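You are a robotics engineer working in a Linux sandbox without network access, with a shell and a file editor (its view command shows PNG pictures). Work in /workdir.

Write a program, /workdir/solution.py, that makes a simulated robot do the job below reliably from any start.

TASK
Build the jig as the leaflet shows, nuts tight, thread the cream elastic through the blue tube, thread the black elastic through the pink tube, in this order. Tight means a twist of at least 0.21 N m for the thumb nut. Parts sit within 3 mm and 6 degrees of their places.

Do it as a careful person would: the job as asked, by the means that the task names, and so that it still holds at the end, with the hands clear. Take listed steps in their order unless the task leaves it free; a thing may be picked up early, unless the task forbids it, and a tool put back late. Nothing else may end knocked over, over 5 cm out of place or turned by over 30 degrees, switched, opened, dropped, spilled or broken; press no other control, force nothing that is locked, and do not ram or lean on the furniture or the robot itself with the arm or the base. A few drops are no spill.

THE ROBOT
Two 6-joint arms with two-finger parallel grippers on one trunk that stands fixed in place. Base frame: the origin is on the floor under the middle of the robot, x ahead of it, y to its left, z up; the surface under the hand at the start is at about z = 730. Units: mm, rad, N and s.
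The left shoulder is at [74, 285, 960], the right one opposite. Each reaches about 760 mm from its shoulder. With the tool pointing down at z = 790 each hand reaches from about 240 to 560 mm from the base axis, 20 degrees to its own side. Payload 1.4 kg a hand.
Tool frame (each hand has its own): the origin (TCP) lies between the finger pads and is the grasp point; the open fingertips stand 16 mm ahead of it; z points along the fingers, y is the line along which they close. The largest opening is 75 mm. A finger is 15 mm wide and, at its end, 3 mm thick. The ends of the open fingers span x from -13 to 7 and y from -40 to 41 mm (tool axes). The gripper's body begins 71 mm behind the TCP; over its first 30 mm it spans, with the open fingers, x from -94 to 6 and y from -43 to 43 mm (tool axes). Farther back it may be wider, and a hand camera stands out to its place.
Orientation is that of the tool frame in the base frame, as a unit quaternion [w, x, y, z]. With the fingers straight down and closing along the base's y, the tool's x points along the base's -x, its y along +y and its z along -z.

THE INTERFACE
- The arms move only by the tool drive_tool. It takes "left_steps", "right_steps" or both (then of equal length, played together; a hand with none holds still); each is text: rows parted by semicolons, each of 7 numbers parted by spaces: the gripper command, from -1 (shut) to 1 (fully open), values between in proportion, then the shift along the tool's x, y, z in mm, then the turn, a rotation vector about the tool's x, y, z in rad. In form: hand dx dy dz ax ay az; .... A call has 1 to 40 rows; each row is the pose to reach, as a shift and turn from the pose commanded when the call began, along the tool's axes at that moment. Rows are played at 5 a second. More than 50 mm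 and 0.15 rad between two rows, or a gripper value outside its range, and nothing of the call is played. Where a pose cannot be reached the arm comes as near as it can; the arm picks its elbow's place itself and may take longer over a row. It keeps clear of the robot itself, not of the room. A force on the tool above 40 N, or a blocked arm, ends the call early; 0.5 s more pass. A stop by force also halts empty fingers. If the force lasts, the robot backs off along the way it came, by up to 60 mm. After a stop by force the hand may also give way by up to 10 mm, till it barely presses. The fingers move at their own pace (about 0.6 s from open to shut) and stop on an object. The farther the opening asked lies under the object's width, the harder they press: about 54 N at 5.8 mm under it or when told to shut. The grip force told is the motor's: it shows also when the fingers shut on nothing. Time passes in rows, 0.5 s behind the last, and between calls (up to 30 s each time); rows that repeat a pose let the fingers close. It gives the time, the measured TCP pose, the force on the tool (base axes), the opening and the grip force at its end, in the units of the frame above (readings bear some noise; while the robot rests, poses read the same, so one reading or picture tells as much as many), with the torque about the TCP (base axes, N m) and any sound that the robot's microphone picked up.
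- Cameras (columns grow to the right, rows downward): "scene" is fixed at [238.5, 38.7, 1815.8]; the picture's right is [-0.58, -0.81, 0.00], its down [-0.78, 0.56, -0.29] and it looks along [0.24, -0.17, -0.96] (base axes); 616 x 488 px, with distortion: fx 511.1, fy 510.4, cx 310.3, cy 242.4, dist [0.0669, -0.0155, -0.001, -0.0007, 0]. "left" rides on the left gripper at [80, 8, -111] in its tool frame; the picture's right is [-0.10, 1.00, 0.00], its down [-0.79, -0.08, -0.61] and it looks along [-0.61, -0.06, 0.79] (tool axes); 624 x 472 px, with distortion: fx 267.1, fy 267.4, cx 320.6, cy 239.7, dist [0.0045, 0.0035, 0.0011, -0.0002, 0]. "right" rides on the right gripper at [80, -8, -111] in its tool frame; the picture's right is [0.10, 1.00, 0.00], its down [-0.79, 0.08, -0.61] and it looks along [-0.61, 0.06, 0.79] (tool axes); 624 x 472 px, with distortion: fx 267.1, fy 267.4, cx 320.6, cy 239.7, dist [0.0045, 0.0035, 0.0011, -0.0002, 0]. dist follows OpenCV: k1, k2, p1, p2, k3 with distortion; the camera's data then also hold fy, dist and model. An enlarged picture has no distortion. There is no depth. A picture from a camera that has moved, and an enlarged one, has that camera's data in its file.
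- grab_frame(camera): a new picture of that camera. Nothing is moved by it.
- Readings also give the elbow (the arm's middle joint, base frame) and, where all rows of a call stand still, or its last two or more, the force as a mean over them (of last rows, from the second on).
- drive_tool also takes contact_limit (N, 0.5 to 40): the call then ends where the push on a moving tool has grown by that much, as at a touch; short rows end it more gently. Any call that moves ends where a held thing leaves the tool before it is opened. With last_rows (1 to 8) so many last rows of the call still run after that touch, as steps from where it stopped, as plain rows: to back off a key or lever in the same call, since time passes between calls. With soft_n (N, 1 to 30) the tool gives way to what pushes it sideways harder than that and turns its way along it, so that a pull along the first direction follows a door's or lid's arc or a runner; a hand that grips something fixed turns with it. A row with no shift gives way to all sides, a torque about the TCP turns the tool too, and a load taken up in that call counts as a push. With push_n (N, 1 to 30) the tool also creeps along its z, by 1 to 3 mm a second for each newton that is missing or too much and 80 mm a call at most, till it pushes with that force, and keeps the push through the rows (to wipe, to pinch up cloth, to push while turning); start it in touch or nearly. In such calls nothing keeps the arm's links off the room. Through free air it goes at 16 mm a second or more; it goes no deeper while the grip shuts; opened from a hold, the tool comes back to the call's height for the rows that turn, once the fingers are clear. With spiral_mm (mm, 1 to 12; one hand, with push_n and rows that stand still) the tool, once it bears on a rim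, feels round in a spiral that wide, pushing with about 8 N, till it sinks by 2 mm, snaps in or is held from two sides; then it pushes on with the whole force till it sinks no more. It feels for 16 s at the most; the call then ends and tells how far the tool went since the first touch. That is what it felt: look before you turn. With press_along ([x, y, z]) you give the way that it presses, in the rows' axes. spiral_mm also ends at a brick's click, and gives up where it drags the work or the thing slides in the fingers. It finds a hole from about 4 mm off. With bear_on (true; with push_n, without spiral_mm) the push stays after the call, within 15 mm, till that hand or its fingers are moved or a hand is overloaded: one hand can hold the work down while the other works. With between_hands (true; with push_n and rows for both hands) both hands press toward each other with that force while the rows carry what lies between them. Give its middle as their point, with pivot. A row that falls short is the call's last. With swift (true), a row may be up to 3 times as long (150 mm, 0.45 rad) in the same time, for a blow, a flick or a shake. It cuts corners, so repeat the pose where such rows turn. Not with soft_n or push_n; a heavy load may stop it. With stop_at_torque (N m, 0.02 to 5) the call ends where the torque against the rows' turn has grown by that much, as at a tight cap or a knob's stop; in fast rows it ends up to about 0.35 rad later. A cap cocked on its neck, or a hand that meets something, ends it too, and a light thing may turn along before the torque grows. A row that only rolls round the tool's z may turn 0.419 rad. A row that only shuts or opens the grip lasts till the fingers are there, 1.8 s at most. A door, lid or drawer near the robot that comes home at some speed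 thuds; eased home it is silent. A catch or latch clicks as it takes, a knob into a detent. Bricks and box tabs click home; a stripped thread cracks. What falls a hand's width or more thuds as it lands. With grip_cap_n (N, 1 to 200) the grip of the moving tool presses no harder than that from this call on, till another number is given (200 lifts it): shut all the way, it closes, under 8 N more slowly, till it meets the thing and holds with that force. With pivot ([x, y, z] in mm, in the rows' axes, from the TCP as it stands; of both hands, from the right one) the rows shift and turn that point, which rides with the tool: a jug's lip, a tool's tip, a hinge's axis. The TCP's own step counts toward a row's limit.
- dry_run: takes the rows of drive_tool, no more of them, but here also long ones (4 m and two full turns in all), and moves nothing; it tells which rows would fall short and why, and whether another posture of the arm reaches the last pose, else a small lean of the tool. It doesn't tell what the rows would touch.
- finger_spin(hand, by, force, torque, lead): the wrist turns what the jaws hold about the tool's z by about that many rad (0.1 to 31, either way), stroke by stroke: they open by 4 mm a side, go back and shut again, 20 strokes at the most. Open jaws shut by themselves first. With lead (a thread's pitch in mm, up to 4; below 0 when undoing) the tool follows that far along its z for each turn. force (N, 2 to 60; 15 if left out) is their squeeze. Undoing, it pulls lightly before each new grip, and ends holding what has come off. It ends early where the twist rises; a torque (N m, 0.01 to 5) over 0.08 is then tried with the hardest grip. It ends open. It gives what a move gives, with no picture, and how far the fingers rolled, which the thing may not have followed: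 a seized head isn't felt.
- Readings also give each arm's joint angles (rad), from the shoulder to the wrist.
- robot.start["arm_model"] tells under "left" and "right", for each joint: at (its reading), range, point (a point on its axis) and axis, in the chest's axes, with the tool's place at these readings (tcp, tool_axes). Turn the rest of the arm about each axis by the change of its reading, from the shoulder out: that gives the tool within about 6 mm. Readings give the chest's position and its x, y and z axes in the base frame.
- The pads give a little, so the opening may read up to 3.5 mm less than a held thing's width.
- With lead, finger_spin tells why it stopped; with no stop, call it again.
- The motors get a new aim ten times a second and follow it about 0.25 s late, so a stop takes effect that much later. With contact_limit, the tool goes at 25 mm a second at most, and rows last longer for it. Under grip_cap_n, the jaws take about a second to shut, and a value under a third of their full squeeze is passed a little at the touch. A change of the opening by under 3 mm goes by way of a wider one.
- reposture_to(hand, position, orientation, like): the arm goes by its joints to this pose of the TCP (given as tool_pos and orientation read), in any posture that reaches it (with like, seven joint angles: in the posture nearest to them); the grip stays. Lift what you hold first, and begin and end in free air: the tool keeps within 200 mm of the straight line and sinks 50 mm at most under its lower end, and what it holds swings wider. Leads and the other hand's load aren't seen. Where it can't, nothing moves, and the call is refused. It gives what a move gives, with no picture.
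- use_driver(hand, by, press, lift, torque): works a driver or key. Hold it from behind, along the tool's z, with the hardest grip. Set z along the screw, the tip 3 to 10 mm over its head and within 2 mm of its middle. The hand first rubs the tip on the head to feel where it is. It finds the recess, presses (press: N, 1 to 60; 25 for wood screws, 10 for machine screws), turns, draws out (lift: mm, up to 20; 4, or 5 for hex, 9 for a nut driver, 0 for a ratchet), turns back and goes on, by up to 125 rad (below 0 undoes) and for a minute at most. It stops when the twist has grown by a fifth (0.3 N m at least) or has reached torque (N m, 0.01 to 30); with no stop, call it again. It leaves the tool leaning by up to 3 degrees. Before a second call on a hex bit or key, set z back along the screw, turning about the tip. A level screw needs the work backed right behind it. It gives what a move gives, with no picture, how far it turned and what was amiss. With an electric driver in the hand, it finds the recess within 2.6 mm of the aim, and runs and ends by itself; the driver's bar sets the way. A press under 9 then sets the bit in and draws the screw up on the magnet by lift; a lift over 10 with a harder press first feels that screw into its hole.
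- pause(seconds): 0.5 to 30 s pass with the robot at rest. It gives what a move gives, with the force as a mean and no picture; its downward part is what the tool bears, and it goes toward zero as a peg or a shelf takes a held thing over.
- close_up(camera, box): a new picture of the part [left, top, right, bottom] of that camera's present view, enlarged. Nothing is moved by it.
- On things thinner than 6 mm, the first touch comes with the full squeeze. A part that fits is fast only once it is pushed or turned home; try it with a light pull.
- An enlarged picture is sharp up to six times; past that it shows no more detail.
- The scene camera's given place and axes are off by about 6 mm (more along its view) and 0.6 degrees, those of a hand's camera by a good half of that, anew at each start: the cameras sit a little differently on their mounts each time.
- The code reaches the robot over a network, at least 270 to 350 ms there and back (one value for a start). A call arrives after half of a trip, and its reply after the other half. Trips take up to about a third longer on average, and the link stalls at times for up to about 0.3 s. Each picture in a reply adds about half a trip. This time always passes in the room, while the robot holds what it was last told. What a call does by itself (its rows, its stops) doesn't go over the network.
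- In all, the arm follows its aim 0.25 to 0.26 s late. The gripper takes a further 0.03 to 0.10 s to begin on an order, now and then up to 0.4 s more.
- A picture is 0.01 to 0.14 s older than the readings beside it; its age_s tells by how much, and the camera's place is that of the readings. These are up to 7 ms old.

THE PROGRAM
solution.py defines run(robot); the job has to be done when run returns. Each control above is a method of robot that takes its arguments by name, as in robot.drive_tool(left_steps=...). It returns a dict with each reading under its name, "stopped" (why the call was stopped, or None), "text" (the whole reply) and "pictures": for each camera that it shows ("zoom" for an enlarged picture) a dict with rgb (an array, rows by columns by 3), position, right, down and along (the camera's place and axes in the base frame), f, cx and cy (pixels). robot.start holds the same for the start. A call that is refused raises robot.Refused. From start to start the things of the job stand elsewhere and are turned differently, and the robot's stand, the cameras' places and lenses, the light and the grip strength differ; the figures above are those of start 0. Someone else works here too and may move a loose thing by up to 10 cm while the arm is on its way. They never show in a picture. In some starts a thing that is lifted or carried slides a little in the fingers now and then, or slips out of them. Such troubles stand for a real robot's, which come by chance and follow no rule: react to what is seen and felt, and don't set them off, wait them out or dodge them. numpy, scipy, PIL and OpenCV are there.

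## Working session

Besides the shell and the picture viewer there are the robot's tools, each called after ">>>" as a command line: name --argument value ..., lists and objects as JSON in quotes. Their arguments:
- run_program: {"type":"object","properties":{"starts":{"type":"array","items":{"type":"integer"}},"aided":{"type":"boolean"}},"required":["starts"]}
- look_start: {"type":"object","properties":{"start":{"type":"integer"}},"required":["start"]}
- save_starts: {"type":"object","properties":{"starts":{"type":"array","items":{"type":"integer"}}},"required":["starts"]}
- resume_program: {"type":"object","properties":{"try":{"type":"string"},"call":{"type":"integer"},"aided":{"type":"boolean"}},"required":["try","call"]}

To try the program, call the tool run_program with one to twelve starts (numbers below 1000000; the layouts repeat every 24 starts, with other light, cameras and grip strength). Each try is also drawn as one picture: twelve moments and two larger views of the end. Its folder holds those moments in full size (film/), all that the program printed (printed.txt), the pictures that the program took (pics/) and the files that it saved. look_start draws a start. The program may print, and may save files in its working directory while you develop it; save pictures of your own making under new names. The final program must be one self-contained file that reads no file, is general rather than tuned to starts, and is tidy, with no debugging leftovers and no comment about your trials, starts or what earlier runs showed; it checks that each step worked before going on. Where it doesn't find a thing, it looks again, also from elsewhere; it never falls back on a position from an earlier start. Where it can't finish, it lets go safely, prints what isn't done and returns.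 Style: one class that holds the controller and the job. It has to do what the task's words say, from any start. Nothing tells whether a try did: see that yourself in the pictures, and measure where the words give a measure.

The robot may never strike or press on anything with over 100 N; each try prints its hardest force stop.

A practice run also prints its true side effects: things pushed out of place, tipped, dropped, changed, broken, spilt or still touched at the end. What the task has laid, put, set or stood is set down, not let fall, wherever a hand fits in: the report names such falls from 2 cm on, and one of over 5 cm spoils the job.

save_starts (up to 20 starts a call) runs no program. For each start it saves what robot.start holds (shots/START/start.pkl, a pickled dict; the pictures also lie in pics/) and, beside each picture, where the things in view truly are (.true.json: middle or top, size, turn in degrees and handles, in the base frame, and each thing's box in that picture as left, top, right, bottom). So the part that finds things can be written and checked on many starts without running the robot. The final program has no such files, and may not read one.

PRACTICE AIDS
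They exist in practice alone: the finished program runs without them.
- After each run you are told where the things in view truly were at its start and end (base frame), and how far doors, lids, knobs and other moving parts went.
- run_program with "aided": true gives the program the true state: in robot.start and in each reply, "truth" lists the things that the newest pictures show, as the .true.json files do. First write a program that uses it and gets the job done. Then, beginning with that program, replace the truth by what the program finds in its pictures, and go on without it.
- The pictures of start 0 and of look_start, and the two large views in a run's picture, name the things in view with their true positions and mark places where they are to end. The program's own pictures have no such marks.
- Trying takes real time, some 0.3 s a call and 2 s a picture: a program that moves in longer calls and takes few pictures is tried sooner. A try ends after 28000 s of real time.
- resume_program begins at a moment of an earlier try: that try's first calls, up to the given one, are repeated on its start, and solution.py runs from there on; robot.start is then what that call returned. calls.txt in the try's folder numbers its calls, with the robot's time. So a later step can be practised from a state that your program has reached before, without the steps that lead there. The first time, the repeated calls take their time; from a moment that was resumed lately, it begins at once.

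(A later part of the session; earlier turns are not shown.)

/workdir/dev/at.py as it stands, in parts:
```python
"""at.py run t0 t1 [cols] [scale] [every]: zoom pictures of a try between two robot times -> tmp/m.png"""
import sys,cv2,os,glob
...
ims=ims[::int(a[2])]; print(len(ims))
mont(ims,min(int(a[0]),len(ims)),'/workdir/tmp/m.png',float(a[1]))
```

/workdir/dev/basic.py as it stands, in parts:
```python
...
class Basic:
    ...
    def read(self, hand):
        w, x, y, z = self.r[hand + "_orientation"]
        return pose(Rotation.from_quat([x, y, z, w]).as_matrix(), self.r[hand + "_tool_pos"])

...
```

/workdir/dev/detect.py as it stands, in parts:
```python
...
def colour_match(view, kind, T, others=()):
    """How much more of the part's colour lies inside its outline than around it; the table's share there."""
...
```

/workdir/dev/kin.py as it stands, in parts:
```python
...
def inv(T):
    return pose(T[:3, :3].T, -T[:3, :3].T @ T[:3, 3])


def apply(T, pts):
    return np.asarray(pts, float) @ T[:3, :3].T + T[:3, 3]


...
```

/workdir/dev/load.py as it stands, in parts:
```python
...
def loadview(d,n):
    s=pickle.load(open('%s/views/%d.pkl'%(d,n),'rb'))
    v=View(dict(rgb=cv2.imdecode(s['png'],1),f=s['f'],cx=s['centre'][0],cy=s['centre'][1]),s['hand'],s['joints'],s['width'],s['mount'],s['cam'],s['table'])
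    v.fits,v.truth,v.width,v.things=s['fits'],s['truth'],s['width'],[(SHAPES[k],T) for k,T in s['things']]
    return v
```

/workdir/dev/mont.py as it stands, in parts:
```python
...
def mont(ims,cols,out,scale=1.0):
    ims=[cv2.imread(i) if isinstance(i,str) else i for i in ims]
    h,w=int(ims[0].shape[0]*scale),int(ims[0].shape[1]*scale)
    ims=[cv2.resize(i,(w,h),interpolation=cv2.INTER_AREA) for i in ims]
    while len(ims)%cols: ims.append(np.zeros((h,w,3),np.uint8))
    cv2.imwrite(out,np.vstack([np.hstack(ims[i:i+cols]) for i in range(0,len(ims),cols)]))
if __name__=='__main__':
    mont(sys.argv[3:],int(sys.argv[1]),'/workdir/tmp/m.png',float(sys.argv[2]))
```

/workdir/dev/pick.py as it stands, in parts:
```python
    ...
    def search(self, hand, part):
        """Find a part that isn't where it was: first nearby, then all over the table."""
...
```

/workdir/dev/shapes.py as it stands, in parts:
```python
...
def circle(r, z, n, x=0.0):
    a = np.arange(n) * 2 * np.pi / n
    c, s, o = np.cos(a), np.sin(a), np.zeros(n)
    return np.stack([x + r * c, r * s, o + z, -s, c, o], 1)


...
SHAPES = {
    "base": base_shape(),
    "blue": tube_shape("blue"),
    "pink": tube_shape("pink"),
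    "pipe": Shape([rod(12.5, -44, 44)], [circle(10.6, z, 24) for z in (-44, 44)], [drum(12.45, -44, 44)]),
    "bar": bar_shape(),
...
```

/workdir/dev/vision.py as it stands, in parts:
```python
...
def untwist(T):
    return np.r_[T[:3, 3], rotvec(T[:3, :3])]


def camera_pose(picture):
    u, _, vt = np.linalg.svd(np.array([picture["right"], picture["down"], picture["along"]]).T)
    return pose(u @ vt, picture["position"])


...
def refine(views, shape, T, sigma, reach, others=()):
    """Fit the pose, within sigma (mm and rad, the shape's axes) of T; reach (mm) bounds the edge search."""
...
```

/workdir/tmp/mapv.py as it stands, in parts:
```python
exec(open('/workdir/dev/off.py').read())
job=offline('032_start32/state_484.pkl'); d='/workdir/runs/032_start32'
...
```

```bash
cd /workdir/dev; cat shapes.py; grep -h " front " ../runs/033_start*/log.txt | awk '{$1="";$2="";print}' | cut -c1-110 | head -90
```

```text
# ---------------------------------------------------------------- the parts' shapes

def segment(a, b, n):
    """n samples along an edge, as rows of point and direction."""
    a, b = np.array(a, float), np.array(b, float)
    t = (np.arange(n) + 0.5) / n * 0.9 + 0.05
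    return np.hstack([a + t[:, None] * (b - a), np.tile(unit(b - a), (n, 1))])


def circle(r, z, n, x=0.0):
    a = np.arange(n) * 2 * np.pi / n
    c, s, o = np.cos(a), np.sin(a), np.zeros(n)
    return np.stack([x + r * c, r * s, o + z, -s, c, o], 1)


def drum(r, z0, z1, x=0.0):
    return np.vstack([circle(r, z, 32, x)[:, :3] for z in (z0, z1)])


def box(a, b):
    return False, np.minimum(a, b).astype(float), np.maximum(a, b).astype(float)


def rod(r, z0, z1, x=0.0):
    return True, np.array([x - r, -r, z0], float), np.array([x + r, r, z1], float)


def surface(is_round, lo, hi, pitch=4.0):
    """Points all over a solid."""
    steps = [np.linspace(a, b, int((b - a) / pitch) + 2) for a, b in zip(lo, hi)]
    if is_round:
        r, x = (hi[0] - lo[0]) / 2, (hi[0] + lo[0]) / 2
        rings = [(r, z) for z in steps[2]] + [(k, z) for z in (lo[2], hi[2]) for k in np.arange(1, r, pitch)]
        return np.vstack([circle(k, z, int(1.6 * k) + 4, x)[:, :3] for k, z in rings])
    grid = np.stack(np.meshgrid(*steps), -1).reshape(-1, 3)
    return grid[((grid == lo) | (grid == hi)).any(1)]


class Shape:
    """solids give occlusion and clearance; lines (creases, rims) and convex hulls give edges."""

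    def __init__(self, solids, lines=(), hulls=(), colour=None, spacing=3.0):
        self.solids, self.hulls, self.colour, self.spacing = solids, hulls, colour, spacing
        self.riders, self.bare = [], self
        self.lines = np.vstack(lines) if len(lines) else np.zeros((0, 6))
        self.corners = np.vstack([self.lines[:, :3], *hulls])
        self.radius = max(np.linalg.norm(np.maximum(-lo, hi)) for _, lo, hi in solids)
        self.cloud = np.vstack([surface(*solid) for solid in solids])
        self.cloud = self.cloud[self.distance(self.cloud) > -0.1]
        self.cloud = self.cloud[np.unique(np.rint(self.cloud / 3), axis=0, return_index=True)[1]]

    def carrying(self, riders):
        """This shape with others, given as shape and pose, fixed to it. The bars lend it their edges;
        in bare they only hide its own."""
        whole = copy.copy(self)
        whole.riders = [(shape, inv(T)) for shape, T in riders]
        whole.bare = copy.copy(whole)
        whole.lines = np.vstack([self.lines] + [
            np.hstack([apply(T, shape.lines[:, :3]), shape.lines[:, 3:] @ T[:3, :3].T])[np.abs(shape.lines[:, 0]) > 6]
            for shape, T in riders if shape is SHAPES["bar"]])
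        return whole

    def outline(self, eye):
        """Samples of the hulls' silhouettes as seen from eye, running clockwise in a picture."""
        found = [np.zeros((0, 6))]
        for points in self.hulls:
            ahead = unit(points.mean(0) - eye)
            right = unit(np.cross(np.eye(3)[np.argmin(np.abs(ahead))], ahead))
            d = (points - eye) @ np.array([right, np.cross(ahead, right), ahead]).T
            flat = (1000 * d[:, :2] / np.maximum(d[:, 2:], 1.0)).astype(np.float32)
            ring = points[cv2.convexHull(flat, returnPoints=False)[:, 0]]
            step = np.roll(ring, -1, 0) - ring
            size = np.linalg.norm(step, axis=1)
            ends = np.cumsum(size)
            s = np.arange(self.spacing / 2, ends[-1], self.spacing)
            i = np.searchsorted(ends, s)
            along = step[i] / size[i, None]
            found.append(np.hstack([ring[i] + along * (s - ends[i] + size[i])[:, None], along]))
        return np.vstack(found)

    def hides(self, points, eye, shrink):
        """Which points lie behind the solids, seen from eye."""
        ray = eye - points
        ray = np.where(np.abs(ray) < 1e-6, 1e-6, ray)
        hidden = np.zeros(len(points), bool)
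        for is_round, lo, hi in self.solids:
            a, b = (lo + shrink - points) / ray, (hi - shrink - points) / ray
            enter, leave = np.minimum(a, b).max(1), np.maximum(a, b).min(1)
            if is_round:
                o, d = points[:, :2] - (lo + hi)[:2] / 2, ray[:, :2]
                dd, od = (d * d).sum(1), (o * d).sum(1)
                root = od * od - dd * ((o * o).sum(1) - ((hi[0] - lo[0]) / 2 - shrink) ** 2)
                half = np.sqrt(np.maximum(root, 0))
                enter, leave = np.maximum(enter, (-od - half) / dd), np.minimum(leave, (-od + half) / dd)
            hidden |= (enter < leave) & (leave > 0) & (enter < 1)
        for shape, back in self.riders:
            hidden |= shape.hides(apply(back, points), apply(back, eye), -1.0 if shape.colour else shrink)
        return hidden

    def distance(self, points):
        """Signed distance of the points from the solids."""
        best = np.full(len(points), np.inf)
        for is_round, lo, hi in self.solids:
            off = np.abs(points - (lo + hi) / 2)
            if is_round:
                d = np.stack([np.hypot(off[:, 0], off[:, 1]) - (hi[0] - lo[0]) / 2,
                              off[:, 2] - (hi[2] - lo[2]) / 2], 1)
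            else:
                d = off - (hi - lo) / 2
            best = np.minimum(best, np.linalg.norm(np.maximum(d, 0), axis=1) + np.minimum(d.max(1), 0))
        return best


AXIS_Z, LANE_Y, STUD_X, STUD_TOP = 58.0, 45.0, 34.5, 104.0


def base_shape():
    """The jig base: origin under its middle, x along the pipes, the FRONT label toward -y."""
    solids = [box((-65, -80, 0), (65, 80, 20)), box((-43, -70, 0), (43, 70, 35.5)),
              box((-43, -27.3, 0), (43, 27.3, 44))]
    lines, hulls = [], []
    arc = np.linspace(-1.35, 1.35, 8)
    for s in (-1, 1):
        solids += [box((-43, s * 62.8, 0), (43, s * 70, 44)), box((s * 26, -70, 0), (s * 43, 70, 45.3)),
                   box((s * 26, -32.4, 0), (s * 43, 32.4, 58)), rod(4, 0, STUD_TOP, s * STUD_X)]
        hulls.append(np.vstack([drum(3.9, 60, STUD_TOP - 0.8, s * STUD_X), drum(3.2, 61, STUD_TOP, s * STUD_X)]))
        for z in (0.3, 10, 19.8):
            lines += [segment((s * 65, -80, z), (s * 65, 80, z), 20), segment((-65, s * 80, z), (65, s * 80, z), 16)]
        lines += [segment((s * 43, -70, 20), (s * 43, 70, 20), 10), segment((-43, s * 70, 20), (43, s * 70, 20), 6)]
        lines += [segment((-26, s * y, 44), (26, s * y, 44), 8) for y in (27.3, 62.9, 70)]
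        lines += [segment((s * x, -32.4, 58), (s * x, 32.4, 58), 16) for x in (26.1, 42.9)]
        for t in (-1, 1):
            solids.append(box((s * 26, t * 57.8, 0), (s * 43, t * 70, 58)))
            lines.append(segment((s * 65, t * 80, 0), (s * 65, t * 80, 20), 4))
            lines += [segment((s * 26, t * y, 58), (s * 43, t * y, 58), 4) for y in (32.4, 57.8, 70)]
            for x in (26.1, 42.9):
                lines += [segment((s * x, t * 70, 20), (s * x, t * 70, 58), 6),
                          segment((s * x, t * 57.8, 58), (s * x, t * 70, 58), 3),
                          np.stack([0 * arc + s * x, t * LANE_Y + 12.7 * np.sin(arc), 58 - 12.7 * np.cos(arc),
                                    0 * arc, np.cos(arc), np.sin(arc)], 1)]
    return Shape(solids, lines, hulls)


def bar_shape():
    lines = []
    for s in (-1, 1):
        lines.append(circle(4.6, s * 6, 32))
        for t in (-1, 1):
            lines += [segment((-62.5, s * 7.8, t * 5.8), (62.5, s * 7.8, t * 5.8), 28),
                      segment((s * 62.3, -8, t * 5.8), (s * 62.3, 8, t * 5.8), 6)]
    signs = np.array([(x, y, z) for x in (-1, 1) for y in (-1, 1) for z in (-1, 1)])
    hull = np.vstack([signs * ([62.1, 7.6, 5.6] + 0.4 * e) for e in np.eye(3)])
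    return Shape([box((-62.5, -8, -6), (62.5, 8, 6))], lines, [hull])


def tube_shape(colour):
    return Shape([rod(22, -24, 24)], [circle(14, z, 36) for z in (-24, 24)],
                 [np.vstack([drum(21.5, -21, 21), drum(18, -24, 24)])], colour)


def bodkin_shape(colour):
    """The point is toward +x."""
    sections = [(-75, 3, 1.5), (-73, 4, 2.5), (62, 4, 2.5), (75, 1.0, 1.0)]
    hull = [(x, s * w * a, t * h * b) for x, w, h in sections for s in (-1, 1) for t in (-1, 1)
            for a, b in ((1, 0.55), (0.72, 1))]
    return Shape([box((-75, -4, -2.5), (75, 4, 2.5))], hulls=[np.array(hull)], colour=colour, spacing=2.0)


SHAPES = {
    "base": base_shape(),
    "blue": tube_shape("blue"),
    "pink": tube_shape("pink"),
    "pipe": Shape([rod(12.5, -44, 44)], [circle(10.6, z, 24) for z in (-44, 44)], [drum(12.45, -44, 44)]),
    "bar": bar_shape(),
    "nut": Shape([rod(15, -2, 8), rod(8.5, -8, 0)],
                 [circle(r, z, 24) for r, z in ((4.15, 8), (4.15, -8), (8.3, -7.9), (8.5, -2.1))],
                 [np.vstack([drum(14.75, -1.3, 7.2), drum(14, -2, 8)])], "yellow", spacing=2.0),
    "red": bodkin_shape("red"),
    "yellow": bodkin_shape("yellow"),
}

# A finger in slices along the tool's z: z, its back edge's x, its thickness.
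FINGER = np.array([(16, -6, 3), (0, -20, 7.5), (-22, -42, 15), (-36, -60, 23), (-48, -94, 27), (-65, -94, 27)], float)
HAND = Shape([box((-94, -45, -92), (7, 45, -60)), rod(31, -140, -88, -44), rod(45, -205, -135, -44),
              box((-20, -15, -130), (80, 15, -118)), box((73, -20, -135), (101, 20, -107))])


def hand_distance(points, opening):
    """Signed distance from the gripper and its camera, for points in the tool's frame."""
    x, y, z = points.T
    back, thick = (np.interp(-z, -FINGER[:, 0], FINGER[:, i]) for i in (1, 2))
    out = np.abs(y) - opening / 2
    d = np.stack([np.maximum(x - 7, 0.7 * (back - x)), np.maximum(-out, 0.93 * (out - thick)),
                  np.maximum(z - 16, -65 - z)], 1)
    return np.minimum(np.linalg.norm(np.maximum(d, 0), axis=1) + np.minimum(d.max(1), 0), HAND.distance(points))


def hand_corners(opening):
    """The gripper's outermost points."""
    fingers = [(x, s * (opening / 2 + y), z) for z, back, thick in FINGER
               for x in (back, 7) for y in (0, thick) for s in (-1, 1)]
    body = [(x, y, z) for x in (-94, 7) for y in (-45, 45) for z in (-60, -92)]
    wrist = [(x, y, z) for x in (-80, -8) for y in (-36, 36) for z in (-135, -205)]
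    camera = [(87 + x, y, z - 121) for x, z in ((15, 2), (-2, 15), (2, -15), (-15, -2)) for y in (-20, 20)]
    return np.array(fingers + body + wrist + camera)


def gripper_hulls(opening):
    """Convex pieces of the gripper that its own camera sees."""
    pieces = [[(x, y, z) for x in (-94, 8) for y in (-45, 45) for z in (-62, -92)],
              [(x, y, z) for x in (-74, -10) for y in (-32, 32) for z in (-85, -135)]]
    for s in (-1, 1):
        for pair in zip(FINGER, FINGER[1:]):
            pieces.append([(x, s * (opening / 2 + y), z) for z, back, thick in pair
                           for x in (back, 7) for y in (0, thick)])
    return [np.array(p, float) for p in pieces]
  front [-32.5 -1.2 0.6] [57. -0. 1.] [-0.8 -0.9 1.1]
  front [-9.5 -2. 0.1] [57. 0.2 1.5] [-1.6 1.7 -0.4]
  front [28.3 -1.8 2.2] [57. 0.2 0.7] [-2.2 1.1 -0.5]
  front [-33.5 -1.5 2.1] [57. 0.1 0.2] [-0.1 -1.2 2.5]
  front [-9.7 -1.6 0.3] [57. -0.1 1.4] [-2.5 2. -0.4]
  front [28.8 -1.8 -1. ] [57. -0. -0.] [-3. 2.5 -0.8]
  front [-44.4 -2.2 -5.2] [57. -0.9 -0.5] [-2.4 0.6 0.2]
  front [-44.5 -2.1 -7.1] [56.8 -2. -3.8] [-7.1 -0.8 2.2]
  front [-44.6 -2.6 -9.4] [56.7 -2.2 -5.5] [-6.1 1.4 2.8]
  front [-44.5 -2.4 -10. ] [56.7 -1.4 -5.6] [-5.8 2.8 2.6]
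  front [-44.5 -2.4 -10. ] [56.7 -1.4 -5.6] [-5.8 2.8 2.6]
  front [-30.9 -1.6 -0.9] [57. -0.1 -1.4] [-1.1 -0.6 3.5]
  front [-12. -1.6 1.9] [57. -0.1 -0.1] [-1.3 -2.8 -0.1]
  front [28.4 -1.3 6.2] [57. -0.5 1.9] [-0.3 -1.1 -0.1]
  front [-33.7 -1. 0.3] [57. -0.2 0.4] [-0.6 0.4 1. ]
  front [-13.6 -1.6 -0.6] [57. -0.4 1.6] [-1.7 -2. 0.9]
  front [29.1 -1.4 0.7] [57. -0.1 1. ] [-1.4 -2. -0.1]
  front [-33.8 0.3 2.5] [57. -0.4 0.7] [-2.3 0.4 3. ]
  front [-13.5 0.3 0. ] [57. -0.1 1.1] [-1.4 -1.6 -0.4]
  front [25.8 0.1 1.8] [56.9 -0.4 2.4] [-2. -2.6 -0.8]
  front [25.8 0. 2.2] [56.9 -0.5 2.9] [-1.5 -0.6 -2.6]
  front [25.7 -0.1 1.9] [57. -0.5 1.7] [-1.6 -2.1 -2. ]
  front [25.7 -0.1 1.9] [57. -0.5 1.7] [-1.6 -2.1 -2. ]
  front [-31.2 0.9 0.5] [57. 0.2 -0.7] [0.3 0.5 1.1]
  front [-13.1 0.2 1. ] [57. 0.3 0.5] [ 0. -2.4 0.3]
  front [25.7 0.9 -0.9] [57. -0.2 -0.4] [-3.4 -1.7 -0.1]
  front [25.5 0.8 0.5] [57. -0.1 0.2] [-2.3 0.7 1.4]
  front [25.5 0.8 1.3] [57. 0.2 0.6] [-1.2 3.9 0.1]
  front [25.5 0.8 1.3] [57. 0.2 0.6] [-1.2 3.9 0.1]
  front [-32.1 0. 0.2] [57. -0. 0.7] [0.1 0. 0.1]
  front [-11.2 0.4 -0.7] [57. -0.1 1.1] [-1.2 -2.3 -0.9]
  front [25.7 0.9 -0.6] [57. -0.2 0.3] [-3.2 -2.1 -0. ]
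  front [25.8 1. -0.7] [57. -0.1 0.2] [-1.9 -1.8 -0.4]
  front [25.8 1.2 -0.7] [57. 0. -0.1] [-3.1 -1.1 -0.4]
  front [25.8 1.2 -0.7] [57. 0. -0.1] [-3.1 -1.1 -0.4]
  front [-31.5 0. 0.5] [57. -0.2 0.6] [0.2 0.1 0.6]
  front [-10.5 0.5 -0. ] [57. 0.3 0.6] [-0.8 -0.6 -1.1]
  front [25.5 0.5 0.1] [57. -0.2 1.3] [-1.9 -1.9 -0.6]
  front [25.5 0.3 -0.2] [57. -0.3 0.8] [-3.3 -1.8 -1.3]
  front [25.5 0.5 -0.5] [57. -0.2 0.1] [-2.6 -2.3 -0.9]
  front [25.5 0.5 -0.5] [57. -0.2 0.1] [-2.6 -2.3 -0.9]
  front [-33.5 0.2 0.1] [57. -0.3 1. ] [-1.1 1.6 3.1]
  front [-10.8 0.2 -0.6] [57. -0.2 2. ] [-1.3 -2.8 -1. ]
  front [26.3 0.3 0.4] [57. -0.4 0.4] [-3.6 -2.3 -0.6]
  front [-31.1 0.9 -0.9] [57. -0.4 -1. ] [-1.3 1.5 2.6]
  front [-11. 0.8 -0.5] [57. 0. 0.7] [-1.6 -1.3 -1.1]
  front [26.8 0.7 3.7] [57. -0.5 1.4] [-4.2 -0.9 -0.9]
  front [-31.5 0.3 -0.6] [57. 0.2 -0.1] [-0.2 1.4 0.8]
  front [-11.8 0.3 -1. ] [57. 0.2 0.5] [-0.4 -2.4 -0.3]
  front [26.5 1.2 0.7] [57. -0.1 0.5] [-3. -2.3 -0.9]
  front [-33.8 0.7 -1. ] [57. -0.4 -0.3] [-1.1 -0.1 0.2]
  front [-12.6 1.3 -1.1] [57. -0.1 0.6] [-1.2 -2. -1.2]
  front [27.6 1.1 2.6] [57. -0.2 0.7] [-2.3 -2.1 -2. ]
  front [-34.8 -1.1 1.2] [57. -0.4 1.7] [0.5 2. 1. ]
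  front [-13. -2.1 -1. ] [57. -0.9 1.8] [-2.1 -3.3 -0.1]
  front [29.4 -1.7 -0.4] [57. -0.5 0.4] [-1.6 -2.3 -1.8]
  front [-34.5 -0.8 1.5] [57. -0.6 0.1] [-1.1 -0.3 0.8]
  front [-10.4 -1.5 -1.8] [57. -1. 0.7] [-1. -0.8 -0.5]
  front [29.8 -0.8 4.7] [57. -0.2 1.9] [-0.8 -2.5 -0.6]
  front [-32.9 1.3 -0.4] [57. -0.3 1.5] [-0.8 1. 2.2]
  front [-11.5 1.5 0.3] [57. 0.2 1.8] [-0.7 -2.4 -0.2]
  front [27.7 0.7 -0.7] [57. -0.6 0.1] [-2.8 -2.8 0.1]
  front [-32.8 1.9 -0.5] [57. 0.3 0.7] [-0.4 0.5 1.9]
  front [-11.7 1.2 -0.5] [57. 0. 1.] [-1.3 -1.7 -0.8]
  front [26.3 0.8 3. ] [57. -0.2 1.6] [-2.8 -1.8 -0.6]
  front [-31.5 -1.6 4.6] [57. -0.1 1.2] [-0.9 -1.2 3.4]
  front [-11.6 -0.8 2.3] [57. 0.7 1.2] [-2.7 1.7 0.4]
  front [27.2 -1.5 4.6] [56.9 -0. 2.8] [-3.7 0.2 -0.4]
  front [-29.7 -1.2 5.6] [57. 0.4 2.3] [-1.6 -1.2 2.8]
  front [-11.2 -1.6 2.8] [57. -0.1 1.1] [-2.1 3. 0.5]
  front [27.5 -1. 2.7] [57. -0. 0.7] [-2.2 1.8 -1.9]
  front [-31.9 -1.6 0.1] [57. 0.1 0.6] [-0.2 -0.7 0.4]
  front [-8.6 -1.2 0.7] [57. 0. 1.5] [-2.5 0.8 -0.3]
  front [29.8 -1.2 3.1] [56.9 -0.2 3.5] [-2.6 0.5 -0.6]
  front [-31.4 -0.6 -0.7] [57. 0. 0.8] [-1.5 -0.3 0.6]
  front [-13.4 -0.5 0.3] [57. 0.5 2.2] [-2.7 1.7 -0.5]
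  front [30.4 -0.4 3.5] [57. 0.2 1.9] [-2.2 2.6 0.6]
  front [-33.5 -1. 0.2] [57. -0.1 0.3] [ 0.2 -0.2 0.9]
  front [-10.6 -0.7 -1. ] [57. 0.2 1. ] [-1.9 -1.8 -1. ]
  front [26.9 -0.3 0. ] [57. -0.1 0.5] [-2.7 -2.2 -1.1]
  front [-33.4 -0.1 -0.9] [57. -0.3 -0.1] [0.4 0.1 1.9]
  front [-12.1 0.5 0.7] [57. 0.1 2.2] [-1.5 -2.3 -0.1]
  front [28.5 0.2 2.5] [57. -0.2 0.5] [-1.3 -2.3 -1.4]
  front [-34.1 -1.5 -0.6] [57. -0.4 -0.2] [-0.4 0.1 0.4]
  front [-15.1 -1.2 2.7] [57. -0. 2.1] [-0.2 -2. 0.8]
  front [29.5 -0.9 2.7] [57. 0. 0.1] [-0.7 3.4 0.3]
  front [-31.3 -0.5 2.3] [57. -0. 0.3] [0.2 1. 0.1]
  front [-13.3 -1. -0.2] [57. -0.5 1.2] [-0.8 -1.1 -0.5]
  front [28.3 -1.2 1.4] [57. -0.3 0.7] [-0.1 -2.6 -1.2]
  front [-31.4 -1.7 0.2] [57. -0.4 -0.1] [-0.1 -1.1 1.6]
```

```bash
cd /workdir; cat > tmp/l15.py <<'E'
import json,glob,pickle,numpy as np
for s in (15,39,63,87,0,13):
    print('==',s)
    seen={}
    for f in sorted(glob.glob(f'shots/{s}/**/*.true.json',recursive=True)):
        j=json.load(open(f))
        L=j if isinstance(j,list) else j.get('things',j)
        for t in L:
            seen.setdefault(t.get('name'),t)
    for k,t in seen.items():
        if s in(15,0) or 'base' in k or 'leaf' in k: print('  ',k,{a:b for a,b in t.items() if a not in('name','box')})
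E
python3 tmp/l15.py | cut -c1-200; ls shots/15 shots/15/*
```

```text
== 15
   jig base {'centre': [493.0, 392.0, 782.0], 'size': [130.0, 160.0, 104.0], 'yaw': -24.0, 'tilt': 0, 'foot_top_z': [730.0, 834.0]}
   bunched blue tube {'centre': [521.0, 223.0, 754.0], 'size': [45.0, 45.0, 48.0], 'yaw': -97.0, 'tilt': 0, 'foot_top_z': [730.0, 778.0]}
   guide pipe {'centre': [679.0, 132.0, 774.0], 'size': [25.0, 25.0, 88.0], 'yaw': -159.0, 'tilt': 0, 'foot_top_z': [730.0, 818.0]}
   clamp bar {'centre': [771.0, 339.0, 736.0], 'size': [16.0, 125.0, 12.0], 'yaw': -151.0, 'tilt': 0, 'foot_top_z': [730.0, 742.0]}
   bunched pink tube {'centre': [435.0, 153.0, 754.0], 'size': [45.0, 45.0, 48.0], 'yaw': -162.0, 'tilt': 0, 'foot_top_z': [730.0, 778.0]}
   thumb nut {'centre': [352.0, 325.0, 738.0], 'size': [30.0, 30.0, 16.0], 'yaw': -25.0, 'tilt': 0, 'foot_top_z': [730.0, 746.0]}
   cream elastic {'centre': [100.0, 535.0, 732.0], 'corners': [[143.0, 511.0, 731.0], [83.0, 580.0, 732.0], [65.0, 568.0, 731.0], [130.0, 477.0, 732.0]], 'top_z': 732.0}
   blue tube {'top': [521.0, 223.0, 754.0], 'size': [21.0, 21.0], 'yaw': -97.0}
   black elastic {'centre': [176.0, 556.0, 732.0], 'corners': [[181.0, 526.0, 732.0], [206.0, 582.0, 731.0], [165.0, 573.0, 732.0], [154.0, 538.0, 731.0]], 'top_z': 735.0}
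   pink tube {'top': [435.0, 153.0, 754.0], 'size': [21.0, 21.0], 'yaw': -162.0}
   kettle switch {'centre': [308.0, -503.0, 898.0], 'handles': [[303.0, -501.0, 902.0]], 'moves': 'turns', 'axis': [-0.26, -0.97, 0.0], 'pivot': [346.0, -513.0, 898.0], 'now': 0.0, 'shut_open': [0.0, 
   kettle {'centre': [394.0, -554.0, 974.0], 'size': [219.0, 156.0, 196.0], 'yaw': -135.0, 'tilt': 0, 'foot_top_z': [876.0, 1072.0], 'handles': [[327.0, -620.0, 989.0]]}
   kettle base {'centre': [416.0, -532.0, 871.0], 'size': [179.0, 179.0, 23.0], 'yaw': -135.0, 'tilt': 0, 'foot_top_z': [860.0, 883.0]}
== 39
   jig base {'centre': [493.0, 392.0, 782.0], 'size': [130.0, 160.0, 104.0], 'yaw': -24.0, 'tilt': 0, 'foot_top_z': [730.0, 834.0]}
   kettle base {'centre': [416.0, -532.0, 871.0], 'size': [179.0, 179.0, 23.0], 'yaw': -135.0, 'tilt': 0, 'foot_top_z': [860.0, 883.0]}
== 63
   jig base {'centre': [493.0, 392.0, 782.0], 'size': [130.0, 160.0, 104.0], 'yaw': -24.0, 'tilt': 0, 'foot_top_z': [730.0, 834.0]}
   kettle base {'centre': [416.0, -532.0, 871.0], 'size': [179.0, 179.0, 23.0], 'yaw': -135.0, 'tilt': 0, 'foot_top_z': [860.0, 883.0]}
== 87
   jig base {'centre': [493.0, 392.0, 782.0], 'size': [130.0, 160.0, 104.0], 'yaw': -24.0, 'tilt': 0, 'foot_top_z': [730.0, 834.0]}
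   kettle base {'centre': [416.0, -532.0, 871.0], 'size': [179.0, 179.0, 23.0], 'yaw': -135.0, 'tilt': 0, 'foot_top_z': [860.0, 883.0]}
== 0
   jig base {'centre': [534.0, -174.0, 782.0], 'size': [130.0, 160.0, 104.0], 'yaw': -151.0, 'tilt': 0, 'foot_top_z': [730.0, 834.0]}
   bunched blue tube {'centre': [587.0, -451.0, 754.0], 'size': [45.0, 45.0, 48.0], 'yaw': -43.0, 'tilt': 0, 'foot_top_z': [730.0, 778.0]}
   guide pipe {'centre': [247.0, -346.0, 774.0], 'size': [25.0, 25.0, 88.0], 'yaw': -130.0, 'tilt': 0, 'foot_top_z': [730.0, 818.0]}
   clamp bar {'centre': [340.0, -414.0, 736.0], 'size': [16.0, 125.0, 12.0], 'yaw': -99.0, 'tilt': 0, 'foot_top_z': [730.0, 742.0]}
   bunched pink tube {'centre': [327.0, -129.0, 754.0], 'size': [45.0, 45.0, 48.0], 'yaw': -94.0, 'tilt': 0, 'foot_top_z': [730.0, 778.0]}
   thumb nut {'centre': [442.0, -593.0, 738.0], 'size': [30.0, 30.0, 16.0], 'yaw': -88.0, 'tilt': 0, 'foot_top_z': [730.0, 746.0]}
   cream elastic {'centre': [367.0, 186.0, 732.0], 'corners': [[371.0, 132.0, 731.0], [396.0, 223.0, 731.0], [371.0, 232.0, 731.0], [326.0, 135.0, 732.0]], 'top_z': 733.0}
   blue tube {'top': [587.0, -451.0, 754.0], 'size': [21.0, 21.0], 'yaw': -43.0}
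   black elastic {'centre': [459.0, 275.0, 731.0], 'corners': [[447.0, 211.0, 732.0], [488.0, 229.0, 731.0], [467.0, 320.0, 730.0], [442.0, 317.0, 731.0]], 'top_z': 733.0}
   pink tube {'top': [327.0, -129.0, 754.0], 'size': [21.0, 21.0], 'yaw': -94.0}
   bodkin {'centre': [303.0, 64.0, 732.0], 'size': [150.0, 8.0, 5.0], 'yaw': -108.0, 'tilt': 0, 'foot_top_z': [730.0, 735.0]}
== 13
   jig base {'centre': [474.0, -227.0, 782.0], 'size': [130.0, 160.0, 104.0], 'yaw': 102.0, 'tilt': 0, 'foot_top_z': [730.0, 834.0]}
   kettle base {'centre': [-132.0, -770.0, 871.0], 'size': [179.0, 179.0, 23.0], 'yaw': 180.0, 'tilt': 0, 'foot_top_z': [860.0, 883.0]}
shots/15/start.pkl

shots/15:
pics
start.pkl

shots/15/pics:
000_left.json
000_left.png
000_left.true.json
000_right.json
000_right.png
000_right.true.json
000_scene.json
000_scene.png
000_scene.true.json
```

```bash
cd /workdir; cat > tmp/top.py <<'E'
exec(open('/workdir/dev/off.py').read())
def top(s,z=730,step=4):
    st=pickle.load(open(f'/workdir/shots/{s}/start.pkl','rb')); p=st['pictures']['scene']
    X,Y=np.meshgrid(np.arange(1100,-300,-step),np.arange(1100,-1000,-step),indexing='ij')
    P=np.stack([X,Y,0*X+z],-1).astype(float)
    c=apply(inv(camera_pose(p)),P); uv=p['f']*c[...,:2]/c[...,2:]+[p['cx'],p['cy']]
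    im=cv2.remap(p['rgb'][...,::-1].copy(),uv[...,0].astype('f4'),uv[...,1].astype('f4'),cv2.INTER_LINEAR)
    for x,y in((60,300),(60,-300),(0,0)): cv2.circle(im,(int((1100-y)/step),int((1100-x)/step)),4,(0,0,255),-1)
    cv2.putText(im,str(s),(4,24),0,0.9,(255,255,255),2)
    return im
if __name__=='__main__':
    mont([top(s,step=7) for s in range(24)],6,'/workdir/tmp/m.png',1.0)
    st=pickle.load(open(f'/workdir/shots/15/start.pkl','rb')); print({k:v for k,v in st['pictures']['scene'].items() if k!='rgb'})
E
python3 tmp/top.py; grep -A28 -i "start 63" runs/034_start63/*.txt | head -5; ls runs/034_start63
```

```text
{'position': array([ 482.9, -431.3, 1679.5]), 'right': array([1.  , 0.02, 0.  ]), 'down': array([ 0.02, -0.78, -0.63]), 'along': array([-0.01,  0.63, -0.78]), 'f': 629.3, 'cx': 310.3, 'cy': 242.4, 'fy': 628.4, 'dist': array([ 0.07, -0.02, -0.  , -0.  ,  0.  ]), 'model': 'radial', 'age_s': 0.113}
calls.txt
film
film.png
pics
printed.txt
solution.py
```

View /workdir/tmp/m.png

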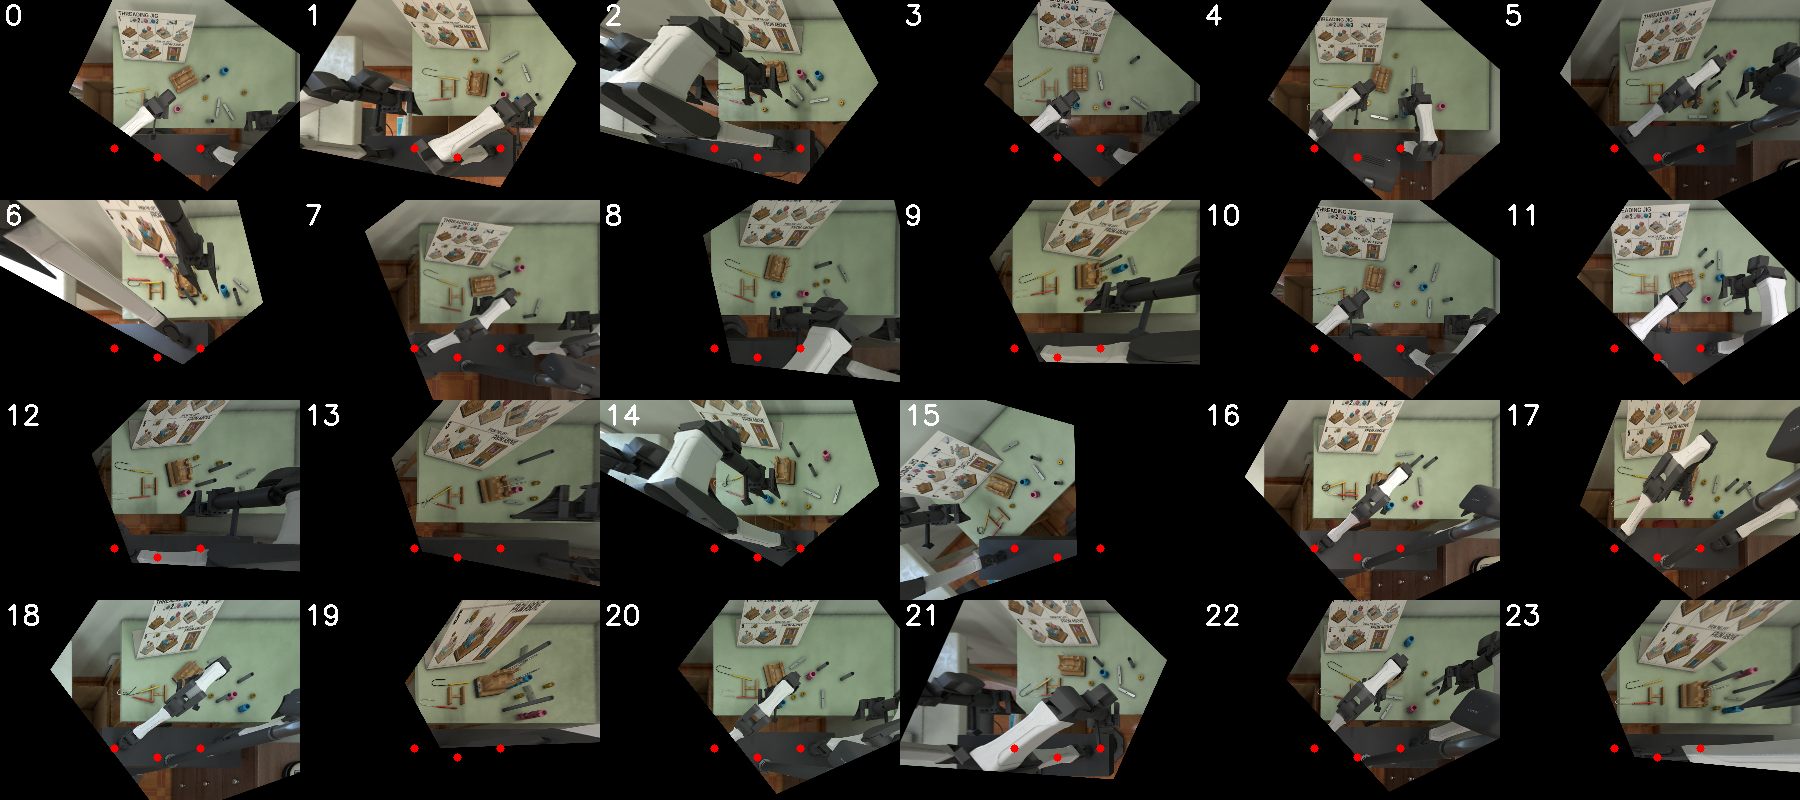

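```bash
cd /workdir; cat > tmp/t2.py <<'E'
__name__='x'
exec(open('/workdir/tmp/top.py').read())
ims=[]
for s in (15,39):
    im=top(s,step=2)[:, :700]
    for r in (300,400,500,600):
        for y in (300,-300): cv2.circle(im,(int((1100-y)/2),int((1100-60)/2)),r//2,(255,255,0),1)
    for g in range(-200,1100,100):
        cv2.putText(im,str(g),(2,int((1100-g)/2)),0,0.4,(255,255,255),1); cv2.putText(im,str(g),(int((1100-g)/2),695),0,0.4,(255,255,255),1)
    ims.append(im)
mont(ims,2,'/workdir/tmp/m.png',1.0)
E
python3 tmp/t2.py; cat runs/034_start63/printed.txt | sort | uniq -c; ls runs/034_start63/film
```

```text
      1 Not done: find the parts, bring the base within reach, lay in the blue tube, lay in the pink tube, slide a pipe into the blue tube, slide a pipe into the pink tube, fit the first bar, fit the second bar, tighten the first nut, tighten the second nut, thread the cream elastic, thread the black elastic.
      6 the base wasn't found
00_0s.png
01_6s.png
02_18s.png
03_24s.png
04_29s.png
05_35s.png
06_47s.png
07_55s.png
08_60s.png
09_67s.png
10_79s.png
11_80s.png
```

View /workdir/tmp/m.png

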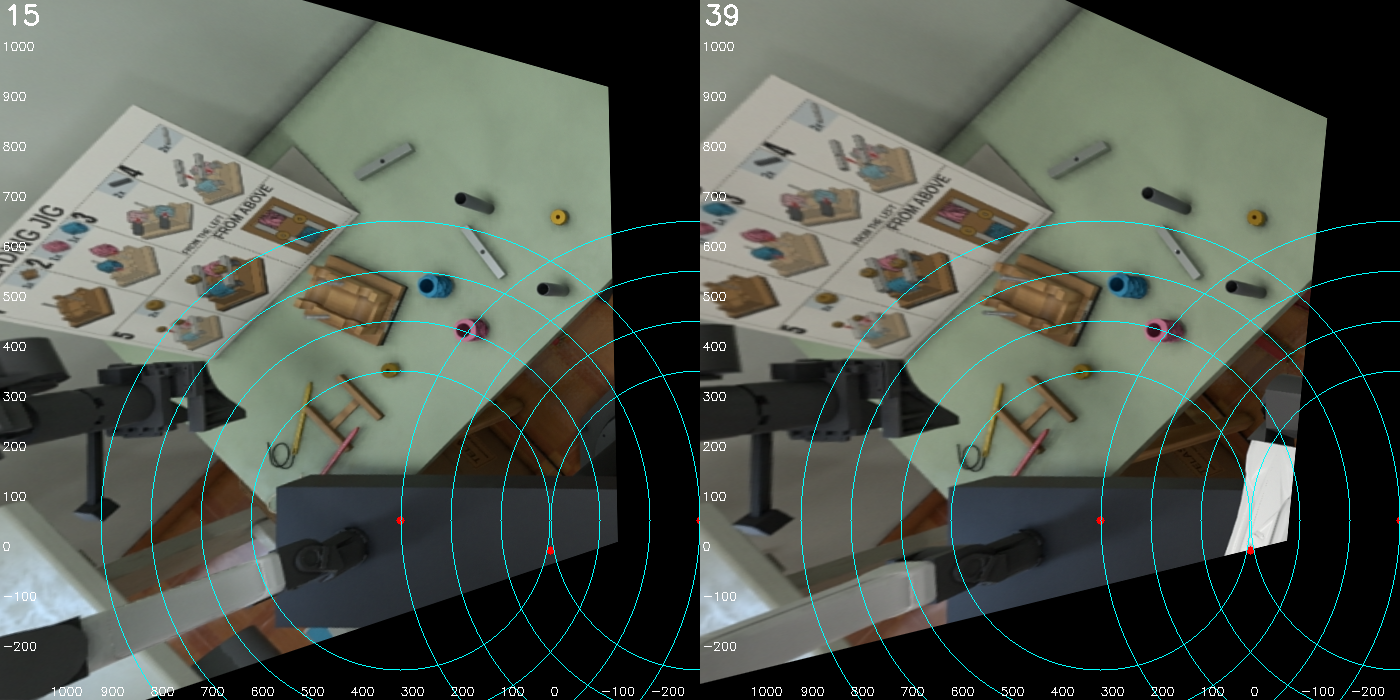

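```bash
cd /workdir; cat dev/load.py; cat > tmp/p1.py <<'E'
exec(open('/workdir/dev/off.py').read())
import re
# held pipe inside the tube: scores with and without occluders; tube colour after the pipe is in
for d in sorted(glob.glob('/workdir/runs/033_start*'))[:12]:
    L=open(d+'/log.txt').read().split('\n'); out=[]; col=[]
    lastv=None; inpipe=False
    for l in L:
        m=re.search(r' look right v(\d+)',l)
        if m: lastv=int(m.group(1))
        if ' slide_pipe ' in l: inpipe=True
        if 'CHECKPOINT slide_pipe' in l:
            inpipe=False; v=loadview(d,lastv)
            for k,T in v.things:
                if k in('blue','pink'): col.append('%.2f'%colour_match(v,k,T)[0])
        m=re.search(r' front \[ *(-?[\d.]+)',l)
        if m and inpipe and float(m.group(1))>-20:
            v=loadview(d,lastv); T=[T for k,T,s in v.fits if k=='pipe']
            if not T: continue
            T=v.cam@T[0]; oth=[(SHAPES[k],X) for k,X in v.things if k in('blue','pink')]
            a=refine([v],SHAPES['pipe'],T,[2,.5,2,.008,.05,1e-3],3); b=refine([v],SHAPES['pipe'],T,[2,.5,2,.008,.05,1e-3],3,oth)
            out.append('%s:%.2f/%d %.2f/%d c%.2f d%.1f'%(m.group(1),a.score,a.count,b.score,b.count,b.cover,untwist(inv(a.T)@b.T)[2]))
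    print(d[-7:],' | '.join(out[:4]),col)
E
python3 tmp/p1.py
```

```text
import sys,pickle,time,glob
sys.path.insert(0,'/workdir/dev')
from mont import mont
for _f in ('kin','shapes','vision','calib'): exec(compile(open(f'/workdir/dev/{_f}.py').read(),_f+'.py','exec'))
import os
if os.path.exists('/workdir/dev/detect.py'): exec(compile(open('/workdir/dev/detect.py').read(),'detect.py','exec'))
np.set_printoptions(precision=2,suppress=True,linewidth=170)
def rd(r,h):
    w,x,y,z=r[h+'_orientation']; return pose(Rotation.from_quat([x,y,z,w]).as_matrix(),r[h+'_tool_pos'])
def mounts(d):
    _s=pickle.load(open('/workdir/shots/%s/start.pkl'%d.split('start')[-1],'rb'))
    return {h:inv(rd(_s,h))@camera_pose(_s['pictures'][h]) for h in SIDE}
def loadcal(d):
    cal=Calibration(mounts(d)); cal.x,cal.P=pickle.load(open(d+'/cal.pkl','rb')); return cal
def mkview(s,cal,table=None):
    h=s['cam']; q=inverse(h,camera_pose(s['pic'])@inv(cal.given[h]))
    return View(s['pic'],h,q,s['read'][h+'_width'],cal.mount(h),cal.camera(h,q),table)
def overlay(v,items,own=True):
    im=v.rgb[...,::-1].copy()
    if own: cv2.drawContours(im,cv2.findContours(v.own,cv2.RETR_LIST,cv2.CHAIN_APPROX_NONE)[0],-1,(255,0,255),1)
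    for sh,T in items:
        for u in visible_edges(v,sh,T)[1]: cv2.circle(im,tuple((u*16).astype(int)),12,(0,0,255) if sh.colour=='yellow' else (0,255,255),-1,cv2.LINE_AA,4)
    return im
def truthT(t): return pose(rz(np.radians(t['yaw'])),[*t['centre'][:2],730 if t['name']=='jig base' else t['centre'][2]])
def rundir(x):
    if x.startswith('s'): return sorted(glob.glob('/workdir/runs/*_start%s'%x[1:])+glob.glob('/workdir/runs/*_start%s_*'%x[1:]))[-1]
    if os.path.isdir('/workdir/runs/'+x[1:]): return '/workdir/runs/'+x[1:]
    return sorted(glob.glob('/workdir/runs/'+x[1:]+'*'))[-1]
def loadview(d,n):
    s=pickle.load(open('%s/views/%d.pkl'%(d,n),'rb'))
    v=View(dict(rgb=cv2.imdecode(s['png'],1),f=s['f'],cx=s['centre'][0],cy=s['centre'][1]),s['hand'],s['joints'],s['width'],s['mount'],s['cam'],s['table'])
    v.fits,v.truth,v.width,v.things=s['fits'],s['truth'],s['width'],[(SHAPES[k],T) for k,T in s['things']]
    return v
start32 -9.5:0.88/66 0.88/66 c0.80 d0.0 | 28.3:0.61/66 0.61/66 c0.80 d0.0 | -9.7:0.76/66 0.76/66 c0.80 d0.0 | 28.8:0.70/66 0.70/66 c0.80 d0.0 []
start48 -12.:0.73/66 0.73/66 c0.81 d0.0 | 28.4:0.62/65 0.62/65 c0.80 d0.0 | -13.6:0.64/66 0.64/66 c0.80 d0.0 | 29.1:0.59/66 0.59/66 c0.80 d0.0 []
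start49 -13.5:0.80/64 0.80/64 c0.77 d0.0 | 25.8:0.62/64 0.62/64 c0.77 d0.0 | 25.8:0.56/64 0.56/64 c0.77 d0.0 | 25.7:0.56/64 0.56/64 c0.77 d0.0 []
start50 -11.8:0.69/64 0.69/64 c0.77 d0.0 | 26.5:0.61/64 0.61/64 c0.77 d0.0 | -12.6:0.78/67 0.78/67 c0.81 d0.0 | 27.6:0.59/66 0.59/66 c0.80 d0.0 []
start51 -13.:0.71/66 0.71/66 c0.80 d0.0 | 29.4:0.56/66 0.56/66 c0.80 d0.0 | -10.4:0.67/69 0.67/69 c0.84 d0.0 | 29.8:0.61/69 0.61/69 c0.84 d0.0 []
start52 -11.5:0.82/65 0.82/65 c0.78 d0.0 | 27.7:0.68/65 0.68/65 c0.78 d0.0 | -11.7:0.78/64 0.78/64 c0.77 d0.0 | 26.3:0.55/64 0.55/64 c0.77 d0.0 []
start53 -11.6:0.70/64 0.70/64 c0.77 d0.0 | 27.2:0.49/65 0.49/65 c0.78 d0.0 | -11.2:0.78/64 0.78/64 c0.77 d0.0 | 27.5:0.49/65 0.49/65 c0.78 d0.0 []
start54 -8.6:0.76/67 0.76/67 c0.81 d0.0 | 29.8:0.55/67 0.55/67 c0.81 d0.0 | -13.4:0.75/68 0.75/68 c0.83 d0.0 | 30.4:0.63/68 0.63/68 c0.83 d0.0 []
start55 -10.6:0.72/65 0.72/65 c0.78 d0.0 | 26.9:0.58/64 0.58/64 c0.77 d0.0 | -12.1:0.81/67 0.81/67 c0.81 d0.0 | 28.5:0.64/66 0.64/66 c0.80 d0.0 []
start57 -15.1:0.81/75 0.81/75 c0.81 d0.0 | 29.5:0.71/66 0.71/66 c0.80 d0.0 | -13.3:0.82/66 0.82/66 c0.80 d0.0 | 28.3:0.62/66 0.62/66 c0.80 d0.0 []
start58 -9.9:0.68/66 0.68/66 c0.80 d0.0 | 29.8:0.56/66 0.56/66 c0.80 d0.0 | -10.:0.68/66 0.68/66 c0.80 d0.0 | 29.:0.68/66 0.68/66 c0.80 d0.0 []
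start59 -14.:0.72/64 0.72/64 c0.77 d0.0 | 28.:0.51/65 0.51/65 c0.78 d0.0 | -12.8:0.74/66 0.74/66 c0.80 d0.0 | 28.7:0.64/66 0.64/66 c0.80 d0.0 []
```

```bash
cd /workdir; sed -i "s/for k,T in v.things:/for k,T in [(n,T) for s,T in v.things for n in SHAPES if SHAPES[n] is s]:/; s/oth=\[(SHAPES\[k\],X) for k,X in v.things if k in('blue','pink')\]/oth=[(k,X) for k,X in v.things if k.colour in('blue','pink')]/" tmp/p1.py; python3 tmp/p1.py
```

```text
start32 -9.5:0.88/66 1.00/43 c0.52 d0.0 | 28.3:0.61/66 0.85/26 c0.32 d0.0 | -9.7:0.76/66 0.93/43 c0.52 d0.2 | 28.8:0.70/66 1.00/19 c0.23 d0.0 ['0.94', '0.94', '0.83', '0.94']
start48 -12.:0.73/66 0.83/47 c0.58 d-0.1 | 28.4:0.62/65 0.87/30 c0.37 d0.0 | -13.6:0.64/66 0.84/45 c0.54 d0.0 | 29.1:0.59/66 1.00/25 c0.30 d-0.0 ['0.94', '0.97', '0.94', '0.92']
start49 -13.5:0.80/64 0.88/42 c0.51 d0.5 | 25.8:0.62/64 1.00/17 c0.20 d-0.0 | 25.8:0.56/64 1.00/17 c0.20 d-0.1 | 25.7:0.56/64 0.89/19 c0.23 d-0.0 ['0.95', '0.93', '0.96', '0.94']
start50 -11.8:0.69/64 0.85/41 c0.49 d0.0 | 26.5:0.61/64 0.91/23 c0.28 d0.0 | -12.6:0.78/67 0.98/44 c0.53 d0.3 | 27.6:0.59/66 0.97/29 c0.35 d-0.0 ['0.96', '0.96', '0.96', '0.95']
start51 -13.:0.71/66 0.87/45 c0.54 d0.1 | 29.4:0.56/66 1.00/22 c0.27 d0.0 | -10.4:0.67/69 0.81/48 c0.58 d0.2 | 29.8:0.61/69 0.94/31 c0.38 d-0.0 ['0.91', '0.95', '0.92', '0.97']
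start52 -11.5:0.82/65 0.93/42 c0.51 d-0.2 | 27.7:0.68/65 1.00/26 c0.31 d-0.0 | -11.7:0.78/64 0.95/41 c0.49 d0.1 | 26.3:0.55/64 0.82/22 c0.27 d0.0 ['0.97', '0.97', '0.97', '0.98']
start53 -11.6:0.70/64 0.86/43 c0.52 d0.1 | 27.2:0.49/65 0.72/25 c0.30 d-0.3 | -11.2:0.78/64 0.91/43 c0.52 d0.1 | 27.5:0.49/65 0.81/26 c0.31 d0.1 ['0.96', '0.91', '0.81', '0.93']
start54 -8.6:0.76/67 0.91/46 c0.55 d-0.1 | 29.8:0.55/67 1.00/20 c0.24 d0.0 | -13.4:0.75/68 0.86/49 c0.60 d0.1 | 30.4:0.63/68 0.92/26 c0.32 d0.0 ['0.95', '0.97', '0.93', '0.90']
start55 -10.6:0.72/65 0.88/42 c0.51 d0.1 | 26.9:0.58/64 0.96/23 c0.28 d0.0 | -12.1:0.81/67 0.93/45 c0.54 d0.1 | 28.5:0.64/66 0.93/28 c0.34 d-0.0 ['0.97', '0.97', '0.97', '0.98']
start57 -15.1:0.81/75 0.91/43 c0.46 d-0.4 | 29.5:0.71/66 0.96/26 c0.31 d-0.1 | -13.3:0.82/66 0.98/45 c0.54 d0.0 | 28.3:0.62/66 1.00/25 c0.30 d-0.0 ['0.97', '0.97', '0.96', '0.95']
start58 -9.9:0.68/66 0.93/43 c0.52 d0.2 | 29.8:0.56/66 0.89/28 c0.34 d-0.0 | -10.:0.68/66 0.84/43 c0.52 d0.1 | 29.:0.68/66 0.97/29 c0.35 d-0.0 ['0.96', '0.99', '0.98', '0.98']
start59 -14.:0.72/64 0.84/44 c0.53 d0.2 | 28.:0.51/65 1.00/22 c0.27 d0.0 | -12.8:0.74/66 0.93/44 c0.53 d-0.5 | 28.7:0.64/66 1.00/27 c0.33 d0.0 ['0.96', '0.97', '0.95', '0.98']
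```

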